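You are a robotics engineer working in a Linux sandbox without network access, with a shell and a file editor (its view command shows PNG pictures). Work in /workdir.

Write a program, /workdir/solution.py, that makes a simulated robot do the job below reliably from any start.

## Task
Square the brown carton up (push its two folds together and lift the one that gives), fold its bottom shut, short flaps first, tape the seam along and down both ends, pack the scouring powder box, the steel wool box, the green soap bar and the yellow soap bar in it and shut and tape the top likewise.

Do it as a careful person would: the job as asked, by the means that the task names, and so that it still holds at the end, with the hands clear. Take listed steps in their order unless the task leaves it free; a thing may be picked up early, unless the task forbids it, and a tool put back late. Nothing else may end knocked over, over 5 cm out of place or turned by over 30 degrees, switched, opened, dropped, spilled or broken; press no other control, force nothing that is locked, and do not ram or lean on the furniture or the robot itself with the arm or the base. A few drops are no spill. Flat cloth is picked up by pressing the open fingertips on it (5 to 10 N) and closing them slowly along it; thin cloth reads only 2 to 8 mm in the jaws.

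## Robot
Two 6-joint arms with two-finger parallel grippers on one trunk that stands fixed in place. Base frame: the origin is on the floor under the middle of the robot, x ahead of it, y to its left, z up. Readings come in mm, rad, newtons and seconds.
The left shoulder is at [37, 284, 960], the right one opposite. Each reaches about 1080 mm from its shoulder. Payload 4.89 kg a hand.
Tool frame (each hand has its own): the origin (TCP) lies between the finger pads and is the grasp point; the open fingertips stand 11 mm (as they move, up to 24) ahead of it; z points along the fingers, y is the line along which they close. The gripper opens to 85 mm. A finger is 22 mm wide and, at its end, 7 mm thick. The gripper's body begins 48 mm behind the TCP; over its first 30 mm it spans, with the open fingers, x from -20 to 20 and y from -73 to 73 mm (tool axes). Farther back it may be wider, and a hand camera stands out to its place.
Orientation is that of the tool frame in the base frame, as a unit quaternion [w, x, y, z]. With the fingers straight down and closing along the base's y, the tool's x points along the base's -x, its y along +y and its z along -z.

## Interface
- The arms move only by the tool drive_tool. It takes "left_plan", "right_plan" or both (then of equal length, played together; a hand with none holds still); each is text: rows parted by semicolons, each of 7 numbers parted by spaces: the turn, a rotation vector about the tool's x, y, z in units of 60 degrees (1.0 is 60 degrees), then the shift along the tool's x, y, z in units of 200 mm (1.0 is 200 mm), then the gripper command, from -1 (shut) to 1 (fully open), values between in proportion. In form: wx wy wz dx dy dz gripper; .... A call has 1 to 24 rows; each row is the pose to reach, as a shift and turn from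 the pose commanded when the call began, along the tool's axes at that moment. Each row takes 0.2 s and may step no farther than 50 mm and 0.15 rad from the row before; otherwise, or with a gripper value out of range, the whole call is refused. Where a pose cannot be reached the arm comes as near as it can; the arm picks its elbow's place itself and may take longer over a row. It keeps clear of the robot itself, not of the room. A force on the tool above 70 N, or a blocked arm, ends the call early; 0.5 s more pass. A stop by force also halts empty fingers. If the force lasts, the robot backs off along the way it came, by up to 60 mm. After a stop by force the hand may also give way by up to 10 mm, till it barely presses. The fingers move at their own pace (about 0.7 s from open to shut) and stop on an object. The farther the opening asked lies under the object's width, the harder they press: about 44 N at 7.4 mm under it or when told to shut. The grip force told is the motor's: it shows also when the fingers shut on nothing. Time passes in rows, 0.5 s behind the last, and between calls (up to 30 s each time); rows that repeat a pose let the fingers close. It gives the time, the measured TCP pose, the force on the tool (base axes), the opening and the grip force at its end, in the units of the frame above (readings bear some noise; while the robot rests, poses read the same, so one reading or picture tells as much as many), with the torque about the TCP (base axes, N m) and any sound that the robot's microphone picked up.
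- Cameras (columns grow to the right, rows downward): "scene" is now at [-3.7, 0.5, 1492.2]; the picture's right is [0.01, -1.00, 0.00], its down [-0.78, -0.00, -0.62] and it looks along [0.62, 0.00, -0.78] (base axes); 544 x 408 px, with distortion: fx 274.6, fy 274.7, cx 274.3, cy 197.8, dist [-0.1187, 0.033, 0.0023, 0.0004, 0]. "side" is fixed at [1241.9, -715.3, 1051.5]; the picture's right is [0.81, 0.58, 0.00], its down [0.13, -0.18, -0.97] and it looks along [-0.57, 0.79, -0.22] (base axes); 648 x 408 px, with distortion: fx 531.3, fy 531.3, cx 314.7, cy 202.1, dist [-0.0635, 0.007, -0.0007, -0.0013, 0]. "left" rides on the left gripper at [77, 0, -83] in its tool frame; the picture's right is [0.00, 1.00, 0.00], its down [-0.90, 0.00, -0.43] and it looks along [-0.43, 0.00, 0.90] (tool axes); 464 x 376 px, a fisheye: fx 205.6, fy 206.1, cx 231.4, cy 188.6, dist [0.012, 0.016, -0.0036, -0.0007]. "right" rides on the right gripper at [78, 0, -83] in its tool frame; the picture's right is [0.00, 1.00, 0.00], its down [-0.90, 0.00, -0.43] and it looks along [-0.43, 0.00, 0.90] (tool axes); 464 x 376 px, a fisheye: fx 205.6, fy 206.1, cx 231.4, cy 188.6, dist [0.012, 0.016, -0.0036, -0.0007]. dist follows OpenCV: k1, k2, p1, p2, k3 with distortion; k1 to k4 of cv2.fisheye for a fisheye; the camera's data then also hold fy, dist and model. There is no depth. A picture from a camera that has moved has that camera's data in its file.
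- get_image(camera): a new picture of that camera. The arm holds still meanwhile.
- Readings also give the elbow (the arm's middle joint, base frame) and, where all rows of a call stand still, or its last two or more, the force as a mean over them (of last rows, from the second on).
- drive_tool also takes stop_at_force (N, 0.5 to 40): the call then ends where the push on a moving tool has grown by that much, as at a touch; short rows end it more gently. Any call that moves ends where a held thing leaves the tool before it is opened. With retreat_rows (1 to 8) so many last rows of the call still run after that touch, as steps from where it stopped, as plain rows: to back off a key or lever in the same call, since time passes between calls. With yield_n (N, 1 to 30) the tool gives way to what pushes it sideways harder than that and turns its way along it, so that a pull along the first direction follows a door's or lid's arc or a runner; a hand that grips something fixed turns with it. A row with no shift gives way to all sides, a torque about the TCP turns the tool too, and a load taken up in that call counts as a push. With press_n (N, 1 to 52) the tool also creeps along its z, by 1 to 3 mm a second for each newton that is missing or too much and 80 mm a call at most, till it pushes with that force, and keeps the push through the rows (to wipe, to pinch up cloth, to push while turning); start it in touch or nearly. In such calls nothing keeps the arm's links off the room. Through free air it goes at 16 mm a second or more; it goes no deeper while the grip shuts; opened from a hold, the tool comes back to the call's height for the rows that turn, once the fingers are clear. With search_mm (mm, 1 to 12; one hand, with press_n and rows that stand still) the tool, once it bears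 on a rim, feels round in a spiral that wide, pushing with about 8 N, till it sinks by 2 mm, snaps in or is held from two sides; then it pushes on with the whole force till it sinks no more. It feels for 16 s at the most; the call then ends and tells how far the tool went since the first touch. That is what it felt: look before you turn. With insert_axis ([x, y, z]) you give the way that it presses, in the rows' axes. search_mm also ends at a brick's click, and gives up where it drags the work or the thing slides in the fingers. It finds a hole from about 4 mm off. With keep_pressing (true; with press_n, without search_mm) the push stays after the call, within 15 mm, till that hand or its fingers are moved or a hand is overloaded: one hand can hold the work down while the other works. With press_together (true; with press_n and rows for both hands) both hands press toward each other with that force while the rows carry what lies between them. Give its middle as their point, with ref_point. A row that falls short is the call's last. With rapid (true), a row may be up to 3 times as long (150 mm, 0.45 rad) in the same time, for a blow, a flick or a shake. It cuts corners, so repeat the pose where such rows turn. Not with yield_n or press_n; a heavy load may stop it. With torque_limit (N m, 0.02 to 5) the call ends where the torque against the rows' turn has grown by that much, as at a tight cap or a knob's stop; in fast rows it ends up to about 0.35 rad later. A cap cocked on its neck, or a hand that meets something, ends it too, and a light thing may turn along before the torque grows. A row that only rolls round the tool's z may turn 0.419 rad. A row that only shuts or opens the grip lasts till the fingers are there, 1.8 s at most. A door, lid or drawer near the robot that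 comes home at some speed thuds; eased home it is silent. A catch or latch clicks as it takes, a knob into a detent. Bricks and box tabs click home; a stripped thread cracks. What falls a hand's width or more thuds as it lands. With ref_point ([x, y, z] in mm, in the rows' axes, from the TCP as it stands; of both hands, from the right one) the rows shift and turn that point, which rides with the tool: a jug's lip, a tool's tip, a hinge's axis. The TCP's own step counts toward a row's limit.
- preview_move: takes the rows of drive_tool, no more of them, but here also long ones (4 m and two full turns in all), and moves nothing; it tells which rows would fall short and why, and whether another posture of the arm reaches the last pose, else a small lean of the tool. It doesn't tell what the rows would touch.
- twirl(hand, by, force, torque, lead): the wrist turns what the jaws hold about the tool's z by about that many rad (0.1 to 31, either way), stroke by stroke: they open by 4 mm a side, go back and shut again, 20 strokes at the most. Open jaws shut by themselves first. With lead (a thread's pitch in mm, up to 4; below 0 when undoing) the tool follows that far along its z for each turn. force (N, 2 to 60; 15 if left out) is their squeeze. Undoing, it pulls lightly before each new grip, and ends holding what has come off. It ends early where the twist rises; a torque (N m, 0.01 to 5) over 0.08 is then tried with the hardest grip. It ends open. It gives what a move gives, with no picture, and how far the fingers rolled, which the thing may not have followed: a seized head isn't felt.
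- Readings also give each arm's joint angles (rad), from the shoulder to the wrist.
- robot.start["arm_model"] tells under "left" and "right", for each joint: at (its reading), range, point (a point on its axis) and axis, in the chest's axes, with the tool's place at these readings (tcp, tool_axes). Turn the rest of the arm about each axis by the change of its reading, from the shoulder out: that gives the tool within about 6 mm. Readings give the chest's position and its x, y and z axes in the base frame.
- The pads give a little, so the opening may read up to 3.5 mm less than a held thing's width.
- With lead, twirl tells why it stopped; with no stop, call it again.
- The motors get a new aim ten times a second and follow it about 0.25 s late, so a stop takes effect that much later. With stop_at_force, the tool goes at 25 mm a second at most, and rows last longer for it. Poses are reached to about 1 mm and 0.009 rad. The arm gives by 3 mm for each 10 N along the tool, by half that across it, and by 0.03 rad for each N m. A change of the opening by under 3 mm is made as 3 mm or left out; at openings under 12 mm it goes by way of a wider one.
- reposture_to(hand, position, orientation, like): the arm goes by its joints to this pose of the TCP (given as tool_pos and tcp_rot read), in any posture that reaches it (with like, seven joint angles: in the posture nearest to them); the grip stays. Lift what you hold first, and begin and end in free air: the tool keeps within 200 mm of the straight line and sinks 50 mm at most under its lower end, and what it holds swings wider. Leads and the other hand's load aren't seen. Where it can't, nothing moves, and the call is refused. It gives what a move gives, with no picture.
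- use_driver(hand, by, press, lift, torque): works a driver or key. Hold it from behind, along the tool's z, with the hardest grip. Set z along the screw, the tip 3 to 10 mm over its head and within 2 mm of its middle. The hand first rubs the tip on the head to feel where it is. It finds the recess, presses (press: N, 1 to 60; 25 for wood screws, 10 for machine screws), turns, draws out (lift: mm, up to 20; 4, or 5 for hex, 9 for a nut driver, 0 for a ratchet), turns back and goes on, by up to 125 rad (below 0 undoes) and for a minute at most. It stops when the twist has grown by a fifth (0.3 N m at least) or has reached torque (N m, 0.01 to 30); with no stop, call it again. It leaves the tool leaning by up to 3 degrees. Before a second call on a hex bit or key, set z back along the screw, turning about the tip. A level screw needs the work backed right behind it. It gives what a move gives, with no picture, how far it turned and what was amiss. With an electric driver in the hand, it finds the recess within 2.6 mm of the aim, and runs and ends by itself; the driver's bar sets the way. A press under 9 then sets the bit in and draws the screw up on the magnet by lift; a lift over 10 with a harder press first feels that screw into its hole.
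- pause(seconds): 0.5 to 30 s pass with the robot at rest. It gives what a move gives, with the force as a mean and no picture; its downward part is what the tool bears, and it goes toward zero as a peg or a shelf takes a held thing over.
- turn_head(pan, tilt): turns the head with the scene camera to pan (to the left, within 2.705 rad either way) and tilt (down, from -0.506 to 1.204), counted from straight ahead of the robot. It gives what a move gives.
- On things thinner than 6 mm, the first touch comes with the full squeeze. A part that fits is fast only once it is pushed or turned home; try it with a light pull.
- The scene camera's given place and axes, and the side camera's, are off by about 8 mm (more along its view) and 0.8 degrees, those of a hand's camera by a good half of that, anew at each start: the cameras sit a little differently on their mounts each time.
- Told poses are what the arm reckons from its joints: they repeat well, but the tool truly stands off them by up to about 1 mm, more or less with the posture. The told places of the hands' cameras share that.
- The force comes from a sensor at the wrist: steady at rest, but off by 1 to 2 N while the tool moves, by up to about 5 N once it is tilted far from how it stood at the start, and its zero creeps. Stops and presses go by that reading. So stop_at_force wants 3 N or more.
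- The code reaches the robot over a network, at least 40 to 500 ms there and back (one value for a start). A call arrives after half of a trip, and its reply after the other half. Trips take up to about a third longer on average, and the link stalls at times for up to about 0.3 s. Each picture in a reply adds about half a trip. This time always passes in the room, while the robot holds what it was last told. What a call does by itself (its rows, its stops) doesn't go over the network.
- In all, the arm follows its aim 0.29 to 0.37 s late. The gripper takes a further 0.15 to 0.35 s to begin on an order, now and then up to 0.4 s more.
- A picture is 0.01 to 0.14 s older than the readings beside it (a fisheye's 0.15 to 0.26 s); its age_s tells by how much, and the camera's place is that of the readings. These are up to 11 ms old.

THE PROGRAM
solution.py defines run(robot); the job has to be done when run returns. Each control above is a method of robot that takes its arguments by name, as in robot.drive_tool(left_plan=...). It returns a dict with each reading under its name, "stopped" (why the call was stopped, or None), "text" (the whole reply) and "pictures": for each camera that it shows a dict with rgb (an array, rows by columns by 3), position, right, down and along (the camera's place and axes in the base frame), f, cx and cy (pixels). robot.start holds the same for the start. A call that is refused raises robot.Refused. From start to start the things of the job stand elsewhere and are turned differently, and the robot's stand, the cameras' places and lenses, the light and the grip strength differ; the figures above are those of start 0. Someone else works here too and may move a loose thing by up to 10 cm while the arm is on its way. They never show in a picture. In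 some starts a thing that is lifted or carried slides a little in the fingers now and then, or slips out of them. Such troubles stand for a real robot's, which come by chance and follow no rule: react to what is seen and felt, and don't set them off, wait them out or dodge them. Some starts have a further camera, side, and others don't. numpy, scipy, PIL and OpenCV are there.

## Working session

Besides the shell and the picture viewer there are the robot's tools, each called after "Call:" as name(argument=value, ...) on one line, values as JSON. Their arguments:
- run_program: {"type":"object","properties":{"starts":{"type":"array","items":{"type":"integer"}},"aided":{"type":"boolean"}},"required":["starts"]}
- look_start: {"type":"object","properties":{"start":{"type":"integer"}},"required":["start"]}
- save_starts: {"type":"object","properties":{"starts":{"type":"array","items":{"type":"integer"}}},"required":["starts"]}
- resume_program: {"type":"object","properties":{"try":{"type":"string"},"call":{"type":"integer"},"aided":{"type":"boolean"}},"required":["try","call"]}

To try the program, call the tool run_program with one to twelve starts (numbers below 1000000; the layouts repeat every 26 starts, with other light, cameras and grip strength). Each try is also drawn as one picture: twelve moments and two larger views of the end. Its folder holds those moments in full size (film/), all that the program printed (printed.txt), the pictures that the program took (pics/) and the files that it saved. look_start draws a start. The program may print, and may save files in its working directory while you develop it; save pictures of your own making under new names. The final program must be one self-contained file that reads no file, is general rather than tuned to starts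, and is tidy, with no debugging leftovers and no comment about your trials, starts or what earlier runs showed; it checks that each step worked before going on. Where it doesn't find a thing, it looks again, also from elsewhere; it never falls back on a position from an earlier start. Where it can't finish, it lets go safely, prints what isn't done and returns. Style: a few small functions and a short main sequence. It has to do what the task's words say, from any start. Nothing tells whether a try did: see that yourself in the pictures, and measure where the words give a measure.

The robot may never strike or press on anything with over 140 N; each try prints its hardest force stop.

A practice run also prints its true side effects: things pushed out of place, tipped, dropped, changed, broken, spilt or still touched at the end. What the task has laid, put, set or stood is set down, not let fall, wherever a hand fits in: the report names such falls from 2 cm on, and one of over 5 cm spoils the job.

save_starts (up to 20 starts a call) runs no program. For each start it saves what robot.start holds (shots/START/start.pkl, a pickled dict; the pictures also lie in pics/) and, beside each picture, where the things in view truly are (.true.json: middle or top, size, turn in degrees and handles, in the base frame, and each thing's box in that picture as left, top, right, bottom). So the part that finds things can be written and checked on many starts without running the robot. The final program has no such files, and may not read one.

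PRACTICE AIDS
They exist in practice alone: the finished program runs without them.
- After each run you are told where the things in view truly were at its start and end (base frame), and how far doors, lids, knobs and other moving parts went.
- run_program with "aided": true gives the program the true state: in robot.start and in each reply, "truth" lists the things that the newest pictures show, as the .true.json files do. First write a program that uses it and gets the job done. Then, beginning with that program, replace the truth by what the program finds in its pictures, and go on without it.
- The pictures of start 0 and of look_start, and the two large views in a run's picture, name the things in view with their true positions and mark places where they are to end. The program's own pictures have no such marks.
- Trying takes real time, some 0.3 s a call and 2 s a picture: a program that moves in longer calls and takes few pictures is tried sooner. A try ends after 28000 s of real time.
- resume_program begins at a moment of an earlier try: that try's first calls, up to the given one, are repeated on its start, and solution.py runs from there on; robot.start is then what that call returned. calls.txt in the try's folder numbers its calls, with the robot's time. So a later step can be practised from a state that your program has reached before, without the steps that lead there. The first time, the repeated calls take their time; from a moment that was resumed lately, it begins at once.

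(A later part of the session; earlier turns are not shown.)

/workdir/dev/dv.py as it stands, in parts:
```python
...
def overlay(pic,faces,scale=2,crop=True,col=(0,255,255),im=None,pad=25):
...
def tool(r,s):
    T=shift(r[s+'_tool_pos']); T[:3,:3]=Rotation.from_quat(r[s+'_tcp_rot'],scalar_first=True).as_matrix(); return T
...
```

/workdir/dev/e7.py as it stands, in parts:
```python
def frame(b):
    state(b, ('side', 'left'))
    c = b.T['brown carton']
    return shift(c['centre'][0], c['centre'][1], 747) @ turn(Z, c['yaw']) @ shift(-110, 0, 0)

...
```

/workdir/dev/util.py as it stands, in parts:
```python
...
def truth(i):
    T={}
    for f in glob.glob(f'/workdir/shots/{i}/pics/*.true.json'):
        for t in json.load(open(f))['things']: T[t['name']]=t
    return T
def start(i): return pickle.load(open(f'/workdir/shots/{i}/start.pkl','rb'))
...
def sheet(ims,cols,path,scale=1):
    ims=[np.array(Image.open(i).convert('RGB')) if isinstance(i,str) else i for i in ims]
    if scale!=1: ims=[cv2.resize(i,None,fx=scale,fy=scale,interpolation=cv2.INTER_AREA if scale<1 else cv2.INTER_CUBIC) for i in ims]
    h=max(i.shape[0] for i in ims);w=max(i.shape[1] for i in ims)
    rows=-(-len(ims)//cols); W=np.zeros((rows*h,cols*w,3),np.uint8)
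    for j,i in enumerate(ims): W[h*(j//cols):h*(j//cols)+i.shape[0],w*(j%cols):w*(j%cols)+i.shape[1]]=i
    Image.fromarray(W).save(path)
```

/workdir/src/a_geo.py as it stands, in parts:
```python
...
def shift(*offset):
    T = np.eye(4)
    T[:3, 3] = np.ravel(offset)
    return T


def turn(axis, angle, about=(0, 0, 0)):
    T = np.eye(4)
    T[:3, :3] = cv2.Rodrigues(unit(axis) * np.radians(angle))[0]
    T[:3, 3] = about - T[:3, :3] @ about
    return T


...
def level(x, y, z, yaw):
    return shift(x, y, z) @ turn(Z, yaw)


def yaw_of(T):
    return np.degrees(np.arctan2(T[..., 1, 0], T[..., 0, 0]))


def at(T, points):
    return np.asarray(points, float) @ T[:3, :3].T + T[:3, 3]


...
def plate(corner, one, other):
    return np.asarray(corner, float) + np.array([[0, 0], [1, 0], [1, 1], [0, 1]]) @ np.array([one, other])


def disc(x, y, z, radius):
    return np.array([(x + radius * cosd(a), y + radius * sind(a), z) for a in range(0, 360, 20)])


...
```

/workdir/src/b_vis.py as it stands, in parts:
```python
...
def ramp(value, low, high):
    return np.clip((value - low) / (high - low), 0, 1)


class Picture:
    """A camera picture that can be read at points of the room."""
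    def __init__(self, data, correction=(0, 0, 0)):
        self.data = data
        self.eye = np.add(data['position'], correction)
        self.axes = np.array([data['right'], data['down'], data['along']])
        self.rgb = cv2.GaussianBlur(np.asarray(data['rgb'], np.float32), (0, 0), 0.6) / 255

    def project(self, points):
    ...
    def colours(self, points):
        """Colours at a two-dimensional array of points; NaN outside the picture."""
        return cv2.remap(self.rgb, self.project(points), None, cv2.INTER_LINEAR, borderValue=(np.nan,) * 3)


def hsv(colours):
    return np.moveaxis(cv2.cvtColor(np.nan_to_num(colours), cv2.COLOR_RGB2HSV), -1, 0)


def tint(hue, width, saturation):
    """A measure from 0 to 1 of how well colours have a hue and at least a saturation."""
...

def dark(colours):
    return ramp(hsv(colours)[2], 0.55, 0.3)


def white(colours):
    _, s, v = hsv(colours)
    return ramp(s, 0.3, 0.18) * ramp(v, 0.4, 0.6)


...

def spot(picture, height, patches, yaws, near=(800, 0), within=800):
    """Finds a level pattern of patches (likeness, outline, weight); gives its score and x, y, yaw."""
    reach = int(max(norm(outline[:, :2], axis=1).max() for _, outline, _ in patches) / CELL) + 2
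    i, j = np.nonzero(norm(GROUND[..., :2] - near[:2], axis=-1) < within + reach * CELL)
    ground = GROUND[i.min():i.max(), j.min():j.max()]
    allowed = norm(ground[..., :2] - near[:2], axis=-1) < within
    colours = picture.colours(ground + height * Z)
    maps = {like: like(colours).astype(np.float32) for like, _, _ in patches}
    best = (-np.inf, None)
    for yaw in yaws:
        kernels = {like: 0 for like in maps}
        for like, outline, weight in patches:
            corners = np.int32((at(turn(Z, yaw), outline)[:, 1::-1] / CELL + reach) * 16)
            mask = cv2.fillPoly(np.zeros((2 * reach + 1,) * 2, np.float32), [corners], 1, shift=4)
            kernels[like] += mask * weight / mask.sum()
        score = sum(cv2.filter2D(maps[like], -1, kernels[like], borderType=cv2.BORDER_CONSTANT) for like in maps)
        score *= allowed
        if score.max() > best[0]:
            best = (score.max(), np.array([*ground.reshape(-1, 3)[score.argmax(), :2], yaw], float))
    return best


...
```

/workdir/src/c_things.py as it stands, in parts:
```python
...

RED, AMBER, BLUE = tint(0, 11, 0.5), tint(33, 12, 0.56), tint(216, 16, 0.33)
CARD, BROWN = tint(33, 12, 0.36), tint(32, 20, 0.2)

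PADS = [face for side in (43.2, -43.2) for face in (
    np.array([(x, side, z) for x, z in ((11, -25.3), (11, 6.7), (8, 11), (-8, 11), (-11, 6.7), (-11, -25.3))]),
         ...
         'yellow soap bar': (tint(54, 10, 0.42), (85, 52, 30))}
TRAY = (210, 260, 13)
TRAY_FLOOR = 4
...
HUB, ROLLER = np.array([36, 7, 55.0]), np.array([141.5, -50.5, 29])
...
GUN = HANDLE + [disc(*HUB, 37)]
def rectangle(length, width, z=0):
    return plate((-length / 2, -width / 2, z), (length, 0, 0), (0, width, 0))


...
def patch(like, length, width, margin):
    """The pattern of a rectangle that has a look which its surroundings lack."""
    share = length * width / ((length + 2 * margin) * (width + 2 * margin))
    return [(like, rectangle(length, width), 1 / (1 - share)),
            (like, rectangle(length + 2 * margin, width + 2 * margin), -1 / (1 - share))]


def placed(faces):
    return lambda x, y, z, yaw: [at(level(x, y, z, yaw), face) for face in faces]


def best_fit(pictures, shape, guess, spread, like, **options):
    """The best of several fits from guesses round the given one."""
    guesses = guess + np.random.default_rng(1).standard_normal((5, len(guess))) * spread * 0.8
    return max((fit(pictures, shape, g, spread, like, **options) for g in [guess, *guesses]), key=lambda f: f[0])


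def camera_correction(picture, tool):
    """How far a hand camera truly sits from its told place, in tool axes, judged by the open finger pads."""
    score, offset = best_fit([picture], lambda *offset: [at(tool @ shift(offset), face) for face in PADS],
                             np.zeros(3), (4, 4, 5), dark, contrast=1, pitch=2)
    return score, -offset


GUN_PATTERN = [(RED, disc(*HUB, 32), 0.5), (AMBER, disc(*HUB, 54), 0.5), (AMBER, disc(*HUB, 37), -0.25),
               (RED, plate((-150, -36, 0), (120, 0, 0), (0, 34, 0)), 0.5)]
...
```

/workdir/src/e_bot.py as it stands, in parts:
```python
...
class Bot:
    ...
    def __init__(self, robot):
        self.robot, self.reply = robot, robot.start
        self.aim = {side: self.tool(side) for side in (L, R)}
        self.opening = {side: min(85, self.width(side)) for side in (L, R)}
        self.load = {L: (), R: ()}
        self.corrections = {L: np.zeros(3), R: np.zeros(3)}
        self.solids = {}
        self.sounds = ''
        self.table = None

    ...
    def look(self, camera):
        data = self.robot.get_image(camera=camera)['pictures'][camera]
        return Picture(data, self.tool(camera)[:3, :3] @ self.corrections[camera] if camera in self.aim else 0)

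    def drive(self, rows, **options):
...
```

View /workdir/tmp/a.png

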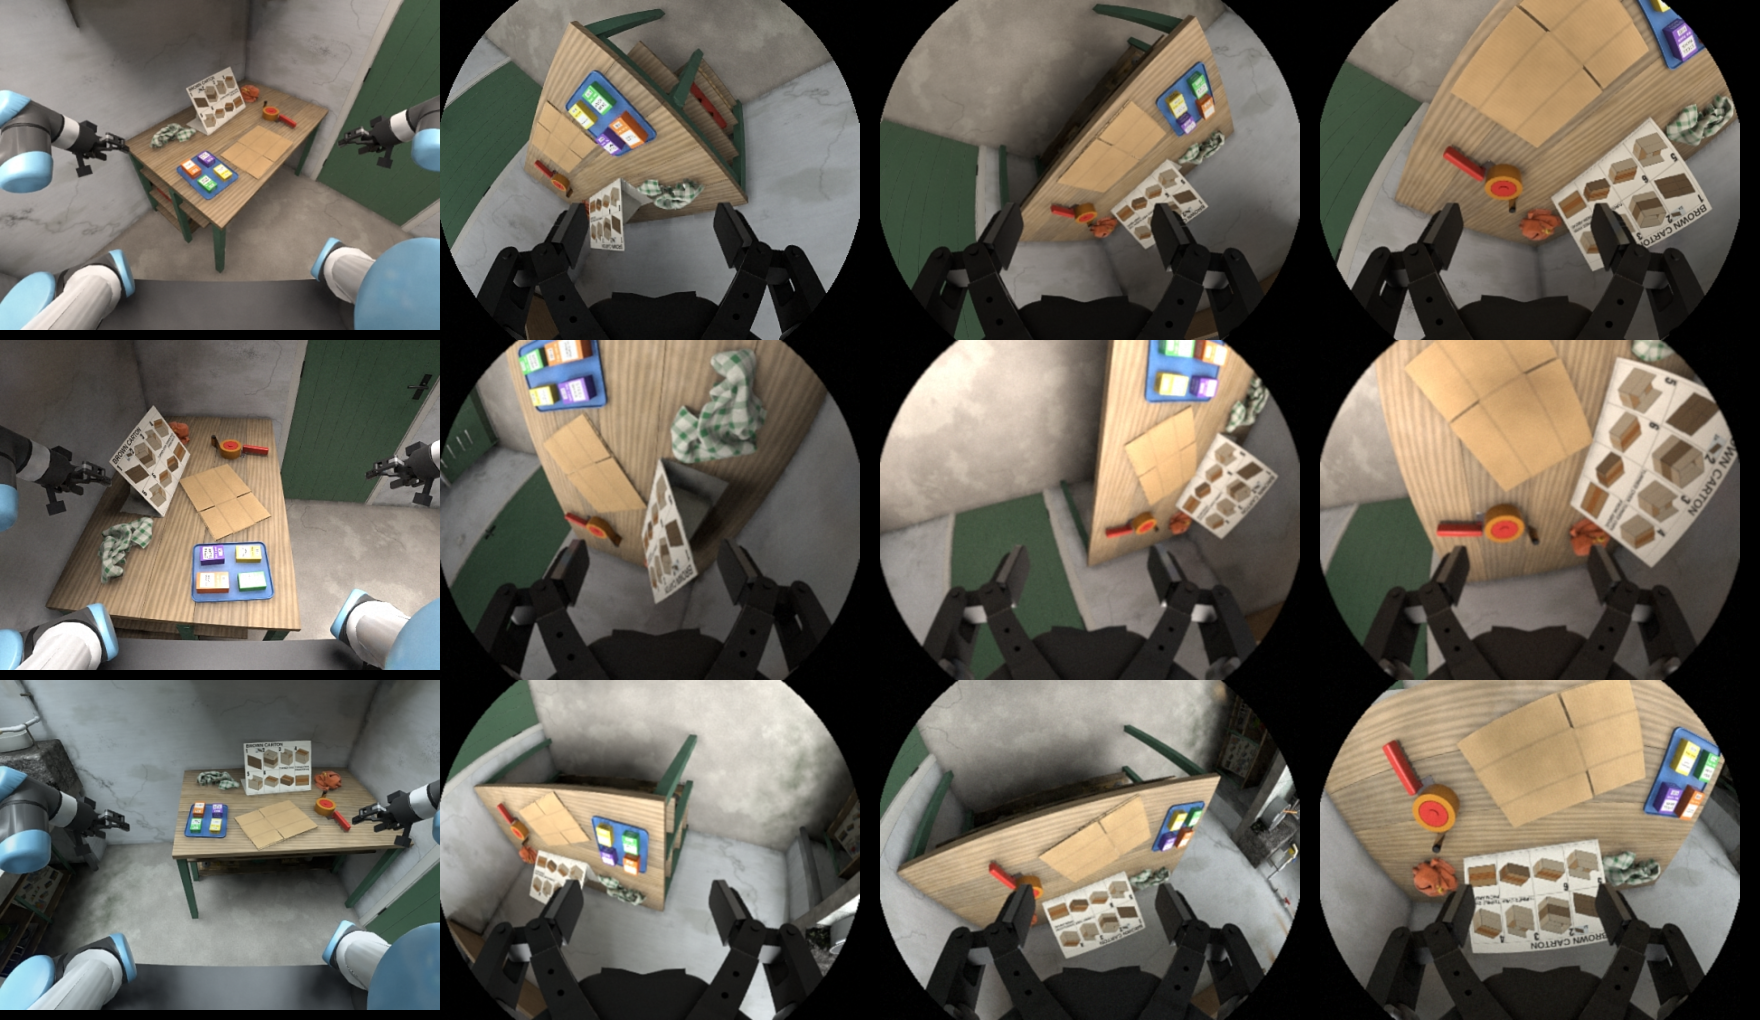

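```bash
cd /workdir && python3 - <<'E'
s=open('src/b_vis.py').read()
s=s.replace("def spot(picture, height,","def spot(pictures, height,")
s=s.replace('''    colours = picture.colours(ground + height * Z)
    maps = {like: like(colours).astype(np.float32) for like, _, _ in patches}
''','''    views = [picture.colours(ground + height * Z) for picture in pictures]
    weights = [1 - robot_grey(view) for view in views]
    maps = {like: np.float32(sum(like(v) * w for v, w in zip(views, weights)) / np.maximum(sum(weights), 0.5))
            for like, _, _ in patches}
''')
s=s.replace('''def white(colours):''','''def robot_grey(colours):
    _, s, v = hsv(colours)
    return ramp(v, 0.3, 0.2) * ramp(s * v, 0.09, 0.05)


def card(colours):
    """Brown that is lighter and fuller than most of the brown in view, which is the table's."""
    _, s, v = hsv(colours)
    brown = BROWN(colours)
    common = brown >= min(0.5, brown.max())
    return brown * ramp(s / (np.median(s[common]) + 0.01) + v / (np.median(v[common]) + 0.01), 1.9, 2.4)


def white(colours):''')
s=s.replace('''def dark(colours):''','''RED, AMBER, BLUE, BROWN = tint(0, 11, 0.5), tint(33, 12, 0.56), tint(216, 16, 0.36), tint(32, 20, 0.22)


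def dark(colours):''')
open('src/b_vis.py','w').write(s)
s=open('src/c_things.py').read()
s=s[:s.index('GUN_PATTERN')]
s=s.replace('''RED, AMBER, BLUE = tint(0, 11, 0.5), tint(33, 12, 0.56), tint(216, 16, 0.33)
CARD, BROWN = tint(33, 12, 0.36), tint(32, 20, 0.2)

''','')
s=s.replace('''def placed(faces):
    return lambda x, y, z, yaw: [at(level(x, y, z, yaw), face) for face in faces]


''','')
s=s.replace("TRAY = (210, 260, 13)","TABLE, TRAY, FLAT = (1200, 800, 0), (210, 260, 13), (370, 253, 8)\nLEAFLET = plate((-210, 0, 0), (420, 0, 0), (0, 124, 265))")
s+='''def settle(pictures, faces, height, guess, spread, like, **options):
    """Fits the faces of a rigid thing that stands at a height; gives the edge score and its frame."""
    score, (x, y, yaw) = best_fit(pictures, lambda x, y, yaw: [at(level(x, y, height, yaw), f) for f in faces],
                                  guess, spread, like, **options)
    return score, level(x, y, height, yaw)


def find_table(pictures, table):
    _, guess = spot(pictures, table, patch(BROWN, *TABLE[:2], 60), range(0, 180, 3), (950, 0), 700)
    return settle(pictures, [rectangle(*TABLE)], table, guess, (20, 20, 2), BROWN, contrast=0.5, pitch=25)


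def find_leaflet(pictures, table):
    foot = [(white, plate((-205, 0, 0), (410, 0, 0), (0, 20, 0)), 1),
            (BROWN, plate((-250, -30, 0), (500, 0, 0), (0, 22, 0)), 1)]
    _, guess = spot(pictures, table[2, 3] + 5, foot, range(0, 360, 4), table[:3, 3], 280)
    return settle(pictures, [LEAFLET], table[2, 3], guess, (25, 25, 4), white, contrast=0.7, pitch=15)


def find_tray(pictures, table):
    _, guess = spot(pictures, table[2, 3] + 8, patch(BLUE, *TRAY[:2], 25), range(0, 180, 6), table[:3, 3], 650)
    return settle(pictures, [rectangle(*TRAY)], table[2, 3], guess, (12, 12, 5), BLUE)


def find_flat_carton(pictures, height, near, within):
    """The flat carton's frame has its origin on fold A, the one nearer to the slots, and x toward fold C."""
    _, guess = spot(pictures, height + 8, patch(card, *FLAT[:2], 25), range(0, 180, 5), near, within)
    score, middle = settle(pictures, [rectangle(*FLAT)], height, guess, (14, 14, 5), BROWN, contrast=1)

    def slots(frame):
        across = [[(150 + d, y, 9) for d in range(-14, 15)] for y in (*range(-115, -55, 4), *range(58, 118, 4))]
        light = np.vstack([picture.colours(at(frame, across)).mean(-1) for picture in pictures])
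        return np.nansum(np.minimum(1 - light.min(1) / np.minimum(light[:, 0], light[:, -1]), 0.4))

    return score, max((middle @ turn(Z, a) @ shift(-FLAT[0] / 2, 0, 0) for a in (0, 180)), key=slots)


def find_gun(pictures, height, near, within):
    pattern = [(RED, disc(*HUB, 32), 0.5), (AMBER, disc(*HUB, 54), 0.5), (AMBER, disc(*HUB, 37), -0.25),
               (RED, plate((-150, -36, 0), (120, 0, 0), (0, 34, 0)), 0.5)]
    _, guess = spot(pictures, height + 50, pattern, range(0, 360, 8), near, within)
    return settle(pictures, GUN, height, guess, (10, 10, 8), RED, pitch=4)


'''
open('src/c_things.py','w').write(s)
E
cat > tmp/f.py <<'E'
exec(open('dev/dv.py').read())
def xy(F): return '(%4.0f %4.0f %4.0f)'%(F[0,3],F[1,3],yaw_of(F))
def err(F,t,off): 
    if t is None: return '  -  '
    D=inv(level(*t['centre'],t['yaw'])@shift(off))@F; return 'e(%3.0f %3.0f %4.1f)'%(D[0,3],D[1,3],yaw_of(D))
ims=[];W={}
for i in map(int,sys.argv[1:]):
    s=start(i);T=truth(i);zt=T['green soap bar']['foot_top_z'][0]-4
    cor={sd:camera_correction(Picture(s['pictures'][sd]),tool(s,sd))[1] for sd in(L,R)}
    rs=[pickle.load(open(f,'rb')) for f in sorted(glob.glob(f'runs/037_start{i}/look_*.pkl'))] or [dict(s,pictures={c:s['pictures'][c]}) for c in('scene',L,R)]
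    P=[]
    for r in rs:
        (c,d),=r['pictures'].items(); P.append(Picture(d,tool(r,c)[:3,:3]@cor[c] if c in cor else 0))
    t=time.time()
    s0,tb=find_table(P[:3],zt);s1,lf=find_leaflet(P[:3],tb);s2,tr=find_tray(P[:3],tb);s3,fl=find_flat_carton(P[:3],zt,tb[:3,3],550);s4,g=find_gun(P[:1],zt,tb[:3,3],650)
    s5,g2=find_gun(P[-1:],zt,g[:3,3],120)
    print(i,'tab %.2f'%s0,xy(tb),'leaf %.2f'%s1,err(lf,T.get('carton leaflet'),(0,-96,0)),'tray %.2f'%s2,err(tr,T.get('blue tray'),(0,0,0)),'flat %.2f'%s3,err(fl,T.get('brown carton'),(-110,0,0)),'gun %.2f %.2f'%(s4,s5),xy(g2),'%.1fs'%(time.time()-t))
    if len(P)>3: s3,f2=find_flat_carton(P[3:],zt,at(fl,(185,0,0)),150);print('   close %.2f'%s3,err(f2,T.get('brown carton'),(-110,0,0)))
    im=None
    for F,fs in((tb,[rectangle(*TABLE)]),(lf,[LEAFLET]),(tr,[rectangle(*TRAY)]),(fl@shift(185,0,0),[rectangle(*FLAT)]),(g,GUN)): im=overlay(P[0],[at(F,f) for f in fs],1,False,im=im)
    ims.append(im[40:370,40:440]); W[i]=dict(table=tb,leaflet=lf,tray=tr,flat=fl,gun=g2 if s5>.45 else g)
pickle.dump(W,open('tmp/worlds.pkl','wb'))
sheet(ims,5,'tmp/a.png',.85)
E
python3 tmp/f.py $(seq 0 25)
```

```text
0 tab 0.53 ( 875  194  175) leaf 0.67   -   tray 0.74 e( -1   0 178.7) flat 0.71 e( -0   3 -0.5) gun 0.81 0.00 ( 972  -24   24) 4.6sTraceback (most recent call last):
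  File "/workdir/tmp/f.py", line 13, in <module>
    (c,d),=r['pictures'].items(); P.append(Picture(d,tool(r,c)[:3,:3]@cor[c] if c in cor else 0))
                                                     ~~~~^^^^^
  File "<string>", line 16, in tool
KeyError: 'left_tool_pos'
```

```bash
cd /workdir && python3 - <<'E'
def sub(f,a,b):
    s=open(f).read(); assert a in s,(f,a); open(f,'w').write(s.replace(a,b))
sub('src/b_vis.py','''        self.eye = np.add(data['position'], correction)
        self.axes = np.array([data['right'], data['down'], data['along']])
''','''        self.axes = np.array([data['right'], data['down'], data['along']])
        self.eye = data['position'] + correction @ self.axes
''')
sub('src/c_things.py','in tool axes, judged','in its own axes, judged')
sub('src/c_things.py','return score, -offset','return score, picture.axes @ tool[:3, :3] @ -offset')
sub('src/e_bot.py',"{L: np.zeros(3), R: np.zeros(3)}","dict.fromkeys((L, R, 'scene'), (0, 0, 0))")
sub('src/e_bot.py','''        data = self.robot.get_image(camera=camera)['pictures'][camera]
        return Picture(data, self.tool(camera)[:3, :3] @ self.corrections[camera] if camera in self.aim else 0)
''','''        return Picture(self.robot.get_image(camera=camera)['pictures'][camera], self.corrections[camera])
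''')
sub('tmp/f.py',"tool(r,c)[:3,:3]@cor[c] if c in cor else 0","cor.get(c,(0,0,0))")
E
cat > dev/ed.py <<'E'
def sub(f,a,b):
    f='/workdir/'+f; s=open(f).read(); assert s.count(a)==1,(f,a,s.count(a)); open(f,'w').write(s.replace(a,b))
E
python3 tmp/f.py $(seq 0 25)
```

```text
0 tab 0.53 ( 875  194  175) leaf 0.67   -   tray 0.73 e( -3   0 178.6) flat 0.71 e(  1   2 -0.3) gun 0.81 0.00 ( 972  -24   24) 4.7s
1 tab 0.68 (1087 -101  139) leaf 0.77   -   tray 0.60 e( -3  -3 -179.7) flat 0.70 e( -2  -6  0.3) gun 0.79 0.68 (1152 -357   38) 4.8s
   close 0.72 e(  2  -2  0.6)
2 tab 0.52 ( 838  201   -0) leaf 0.49 e( -2  -3 -0.2) tray 0.61 e(  1  -1 -0.7) flat 0.65 e( -0   1 -1.0) gun 0.85 0.80 (1078   39   86) 4.8s
3 tab 0.52 ( 986 -141  134) leaf 0.62   -   tray 0.57 e( -1   1 180.0) flat 0.60 e(  4   1  0.0) gun 0.64 0.70 (1038 -419   47) 4.9s
4 tab 0.37 ( 980   97  175) leaf 0.56 e( -6  -2  0.0) tray 0.73 e(  1  -1 179.7) flat 0.65 e(  2   2 -0.1) gun 0.82 0.15 (1025 -158  -73) 4.5s
5 tab 0.48 ( 832  190  178) leaf 0.57 e(-25  -2  0.9) tray 0.65 e( -3   0  0.3) flat 0.66 e( -1  -3  0.5) gun 0.82 0.57 (1021   27   84) 4.4s
6 tab 0.25 ( 878  177  175) leaf 0.62 e( -8  -3 -0.3) tray 0.67 e( -4  -6  0.1) flat 0.52 e( -1  -7  0.0) gun 0.83 0.25 (1074  -91 -125) 4.5s
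7 tab 0.53 ( 840  170  178) leaf 0.62 e( -7  -2  0.1) tray 0.60 e( -2   1 -0.8) flat 0.62   -   gun 0.81 0.23 (1003 -111  -32) 4.4s
8 tab 0.61 ( 827  335    5) leaf 0.67 e(-15  -0  0.2) tray 0.68 e( -2  -2 -0.5) flat 0.71 e(  2  -2  0.7) gun 0.83 0.71 (1068  193   97) 4.3s
   close 0.65 e(  3  -3  1.1)
9 tab 0.51 (1022 -336   94) leaf 0.47   -   tray 0.47   -   flat 0.69 e(  6   5 -0.0) gun 0.82 0.41 ( 880 -530   14) 5.1s
10 tab 0.48 ( 967 -334   91) leaf 0.45   -   tray 0.48   -   flat 0.64 e(  2  -5  1.1) gun 0.77 0.44 ( 819 -514    3) 4.9s
11 tab 0.29 ( 879  257   -1) leaf 0.51 e( -5  12 -0.1) tray 0.76 e( -2   0 -0.1) flat 0.61   -   gun 0.82 0.45 (1106   88   98) 4.8s
12 tab 0.31 ( 856  350    6) leaf 0.60 e( -9  -1  0.8) tray 0.75 e(  0  -1  0.7) flat 0.61 e(  2  -1  0.6) gun 0.86 0.33 (1043  212   96) 4.1s
13 tab 0.45 ( 837  250    2) leaf 0.59 e( -6  -2 -0.0) tray 0.77 e( -0   1 -0.6) flat 0.63 e( -0  -1 -0.8) gun 0.86 0.58 (1032   91   91) 4.6s
14 tab 0.63 ( 834  125  176) leaf 0.75 e(  3   2  0.4) tray 0.59 e( -1  -2 -0.3) flat 0.70 e(  5  -7 -0.1) gun 0.86 0.70 (1047  -74   79) 4.6s
   close 0.61 e(  3   0 -0.4)
15 tab 0.44 ( 946  347    6) leaf 0.65 e(  4  10 -1.3) tray 0.71 e(  1   1 -0.9) flat 0.62 e(  2   4 -0.1) gun 0.82 0.12 (1048  161  136) 4.2s
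16 tab 0.35 ( 960  -61  142) leaf 0.50   -   tray 0.60 e(  0  -5 -179.4) flat 0.66 e(  0  -3  0.0) gun 0.71 0.69 (1042 -329   42) 4.6s
17 tab 0.51 ( 839  249    3) leaf 0.64 e(-11  -4 -0.5) tray 0.69 e( -3   1  0.1) flat 0.62 e( -2   2  0.1) gun 0.82 0.22 ( 994  171  -59) 4.4s
18 tab 0.37 ( 816 -324   93) leaf 0.52   -   tray 0.55   -   flat 0.65 e( -3  -0  0.0) gun 0.73 0.44 ( 883 -499    8) 4.7s
19 tab 0.50 (1049 -285   94) leaf 0.51   -   tray 0.52 e(  2   2 -179.2) flat 0.63 e(  5   3  0.2) gun 0.79 0.34 ( 919 -494   -2) 4.6s
20 tab 0.54 (1050 -350   94) leaf 0.78   -   tray 0.51 e( 16  -5 -179.9) flat 0.64 e(  5  -2  1.2) gun 0.82 0.75 ( 929 -568   13) 4.7s
   close 0.67 e(  2  -1  0.5)
21 tab 0.55 ( 876  108  176) leaf 0.70 e(  4  25 -0.3) tray 0.57 e( -1  -4 179.5) flat 0.66   -   gun 0.81 0.71 (1100  -64   78) 4.6s
   close 0.68   -  
22 tab 0.54 ( 968 -114  135) leaf 0.51   -   tray 0.70 e( -1  -2 -180.0) flat 0.72 e(  2   2  0.1) gun 0.65 0.58 (1006 -363   28) 4.6s
23 tab 0.47 ( 815  214    4) leaf 0.67 e( -4   1 -0.1) tray 0.68 e( -2  -7 -0.0) flat 0.69   -   gun 0.81 0.13 ( 964  123  -52) 4.5s
24 tab 0.51 (1012  -88  140) leaf 0.52   -   tray 0.59 e(  1  -5 179.6) flat 0.70 e(  3  -3 -0.0) gun 0.53 0.69 (1054 -322   47) 4.7s
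25 tab 0.30 (1026 -346   95) leaf 0.51   -   tray 0.47 e(  5  -3 179.0) flat 0.59   -   gun 0.82 0.45 ( 941 -554    6) 4.8s
```

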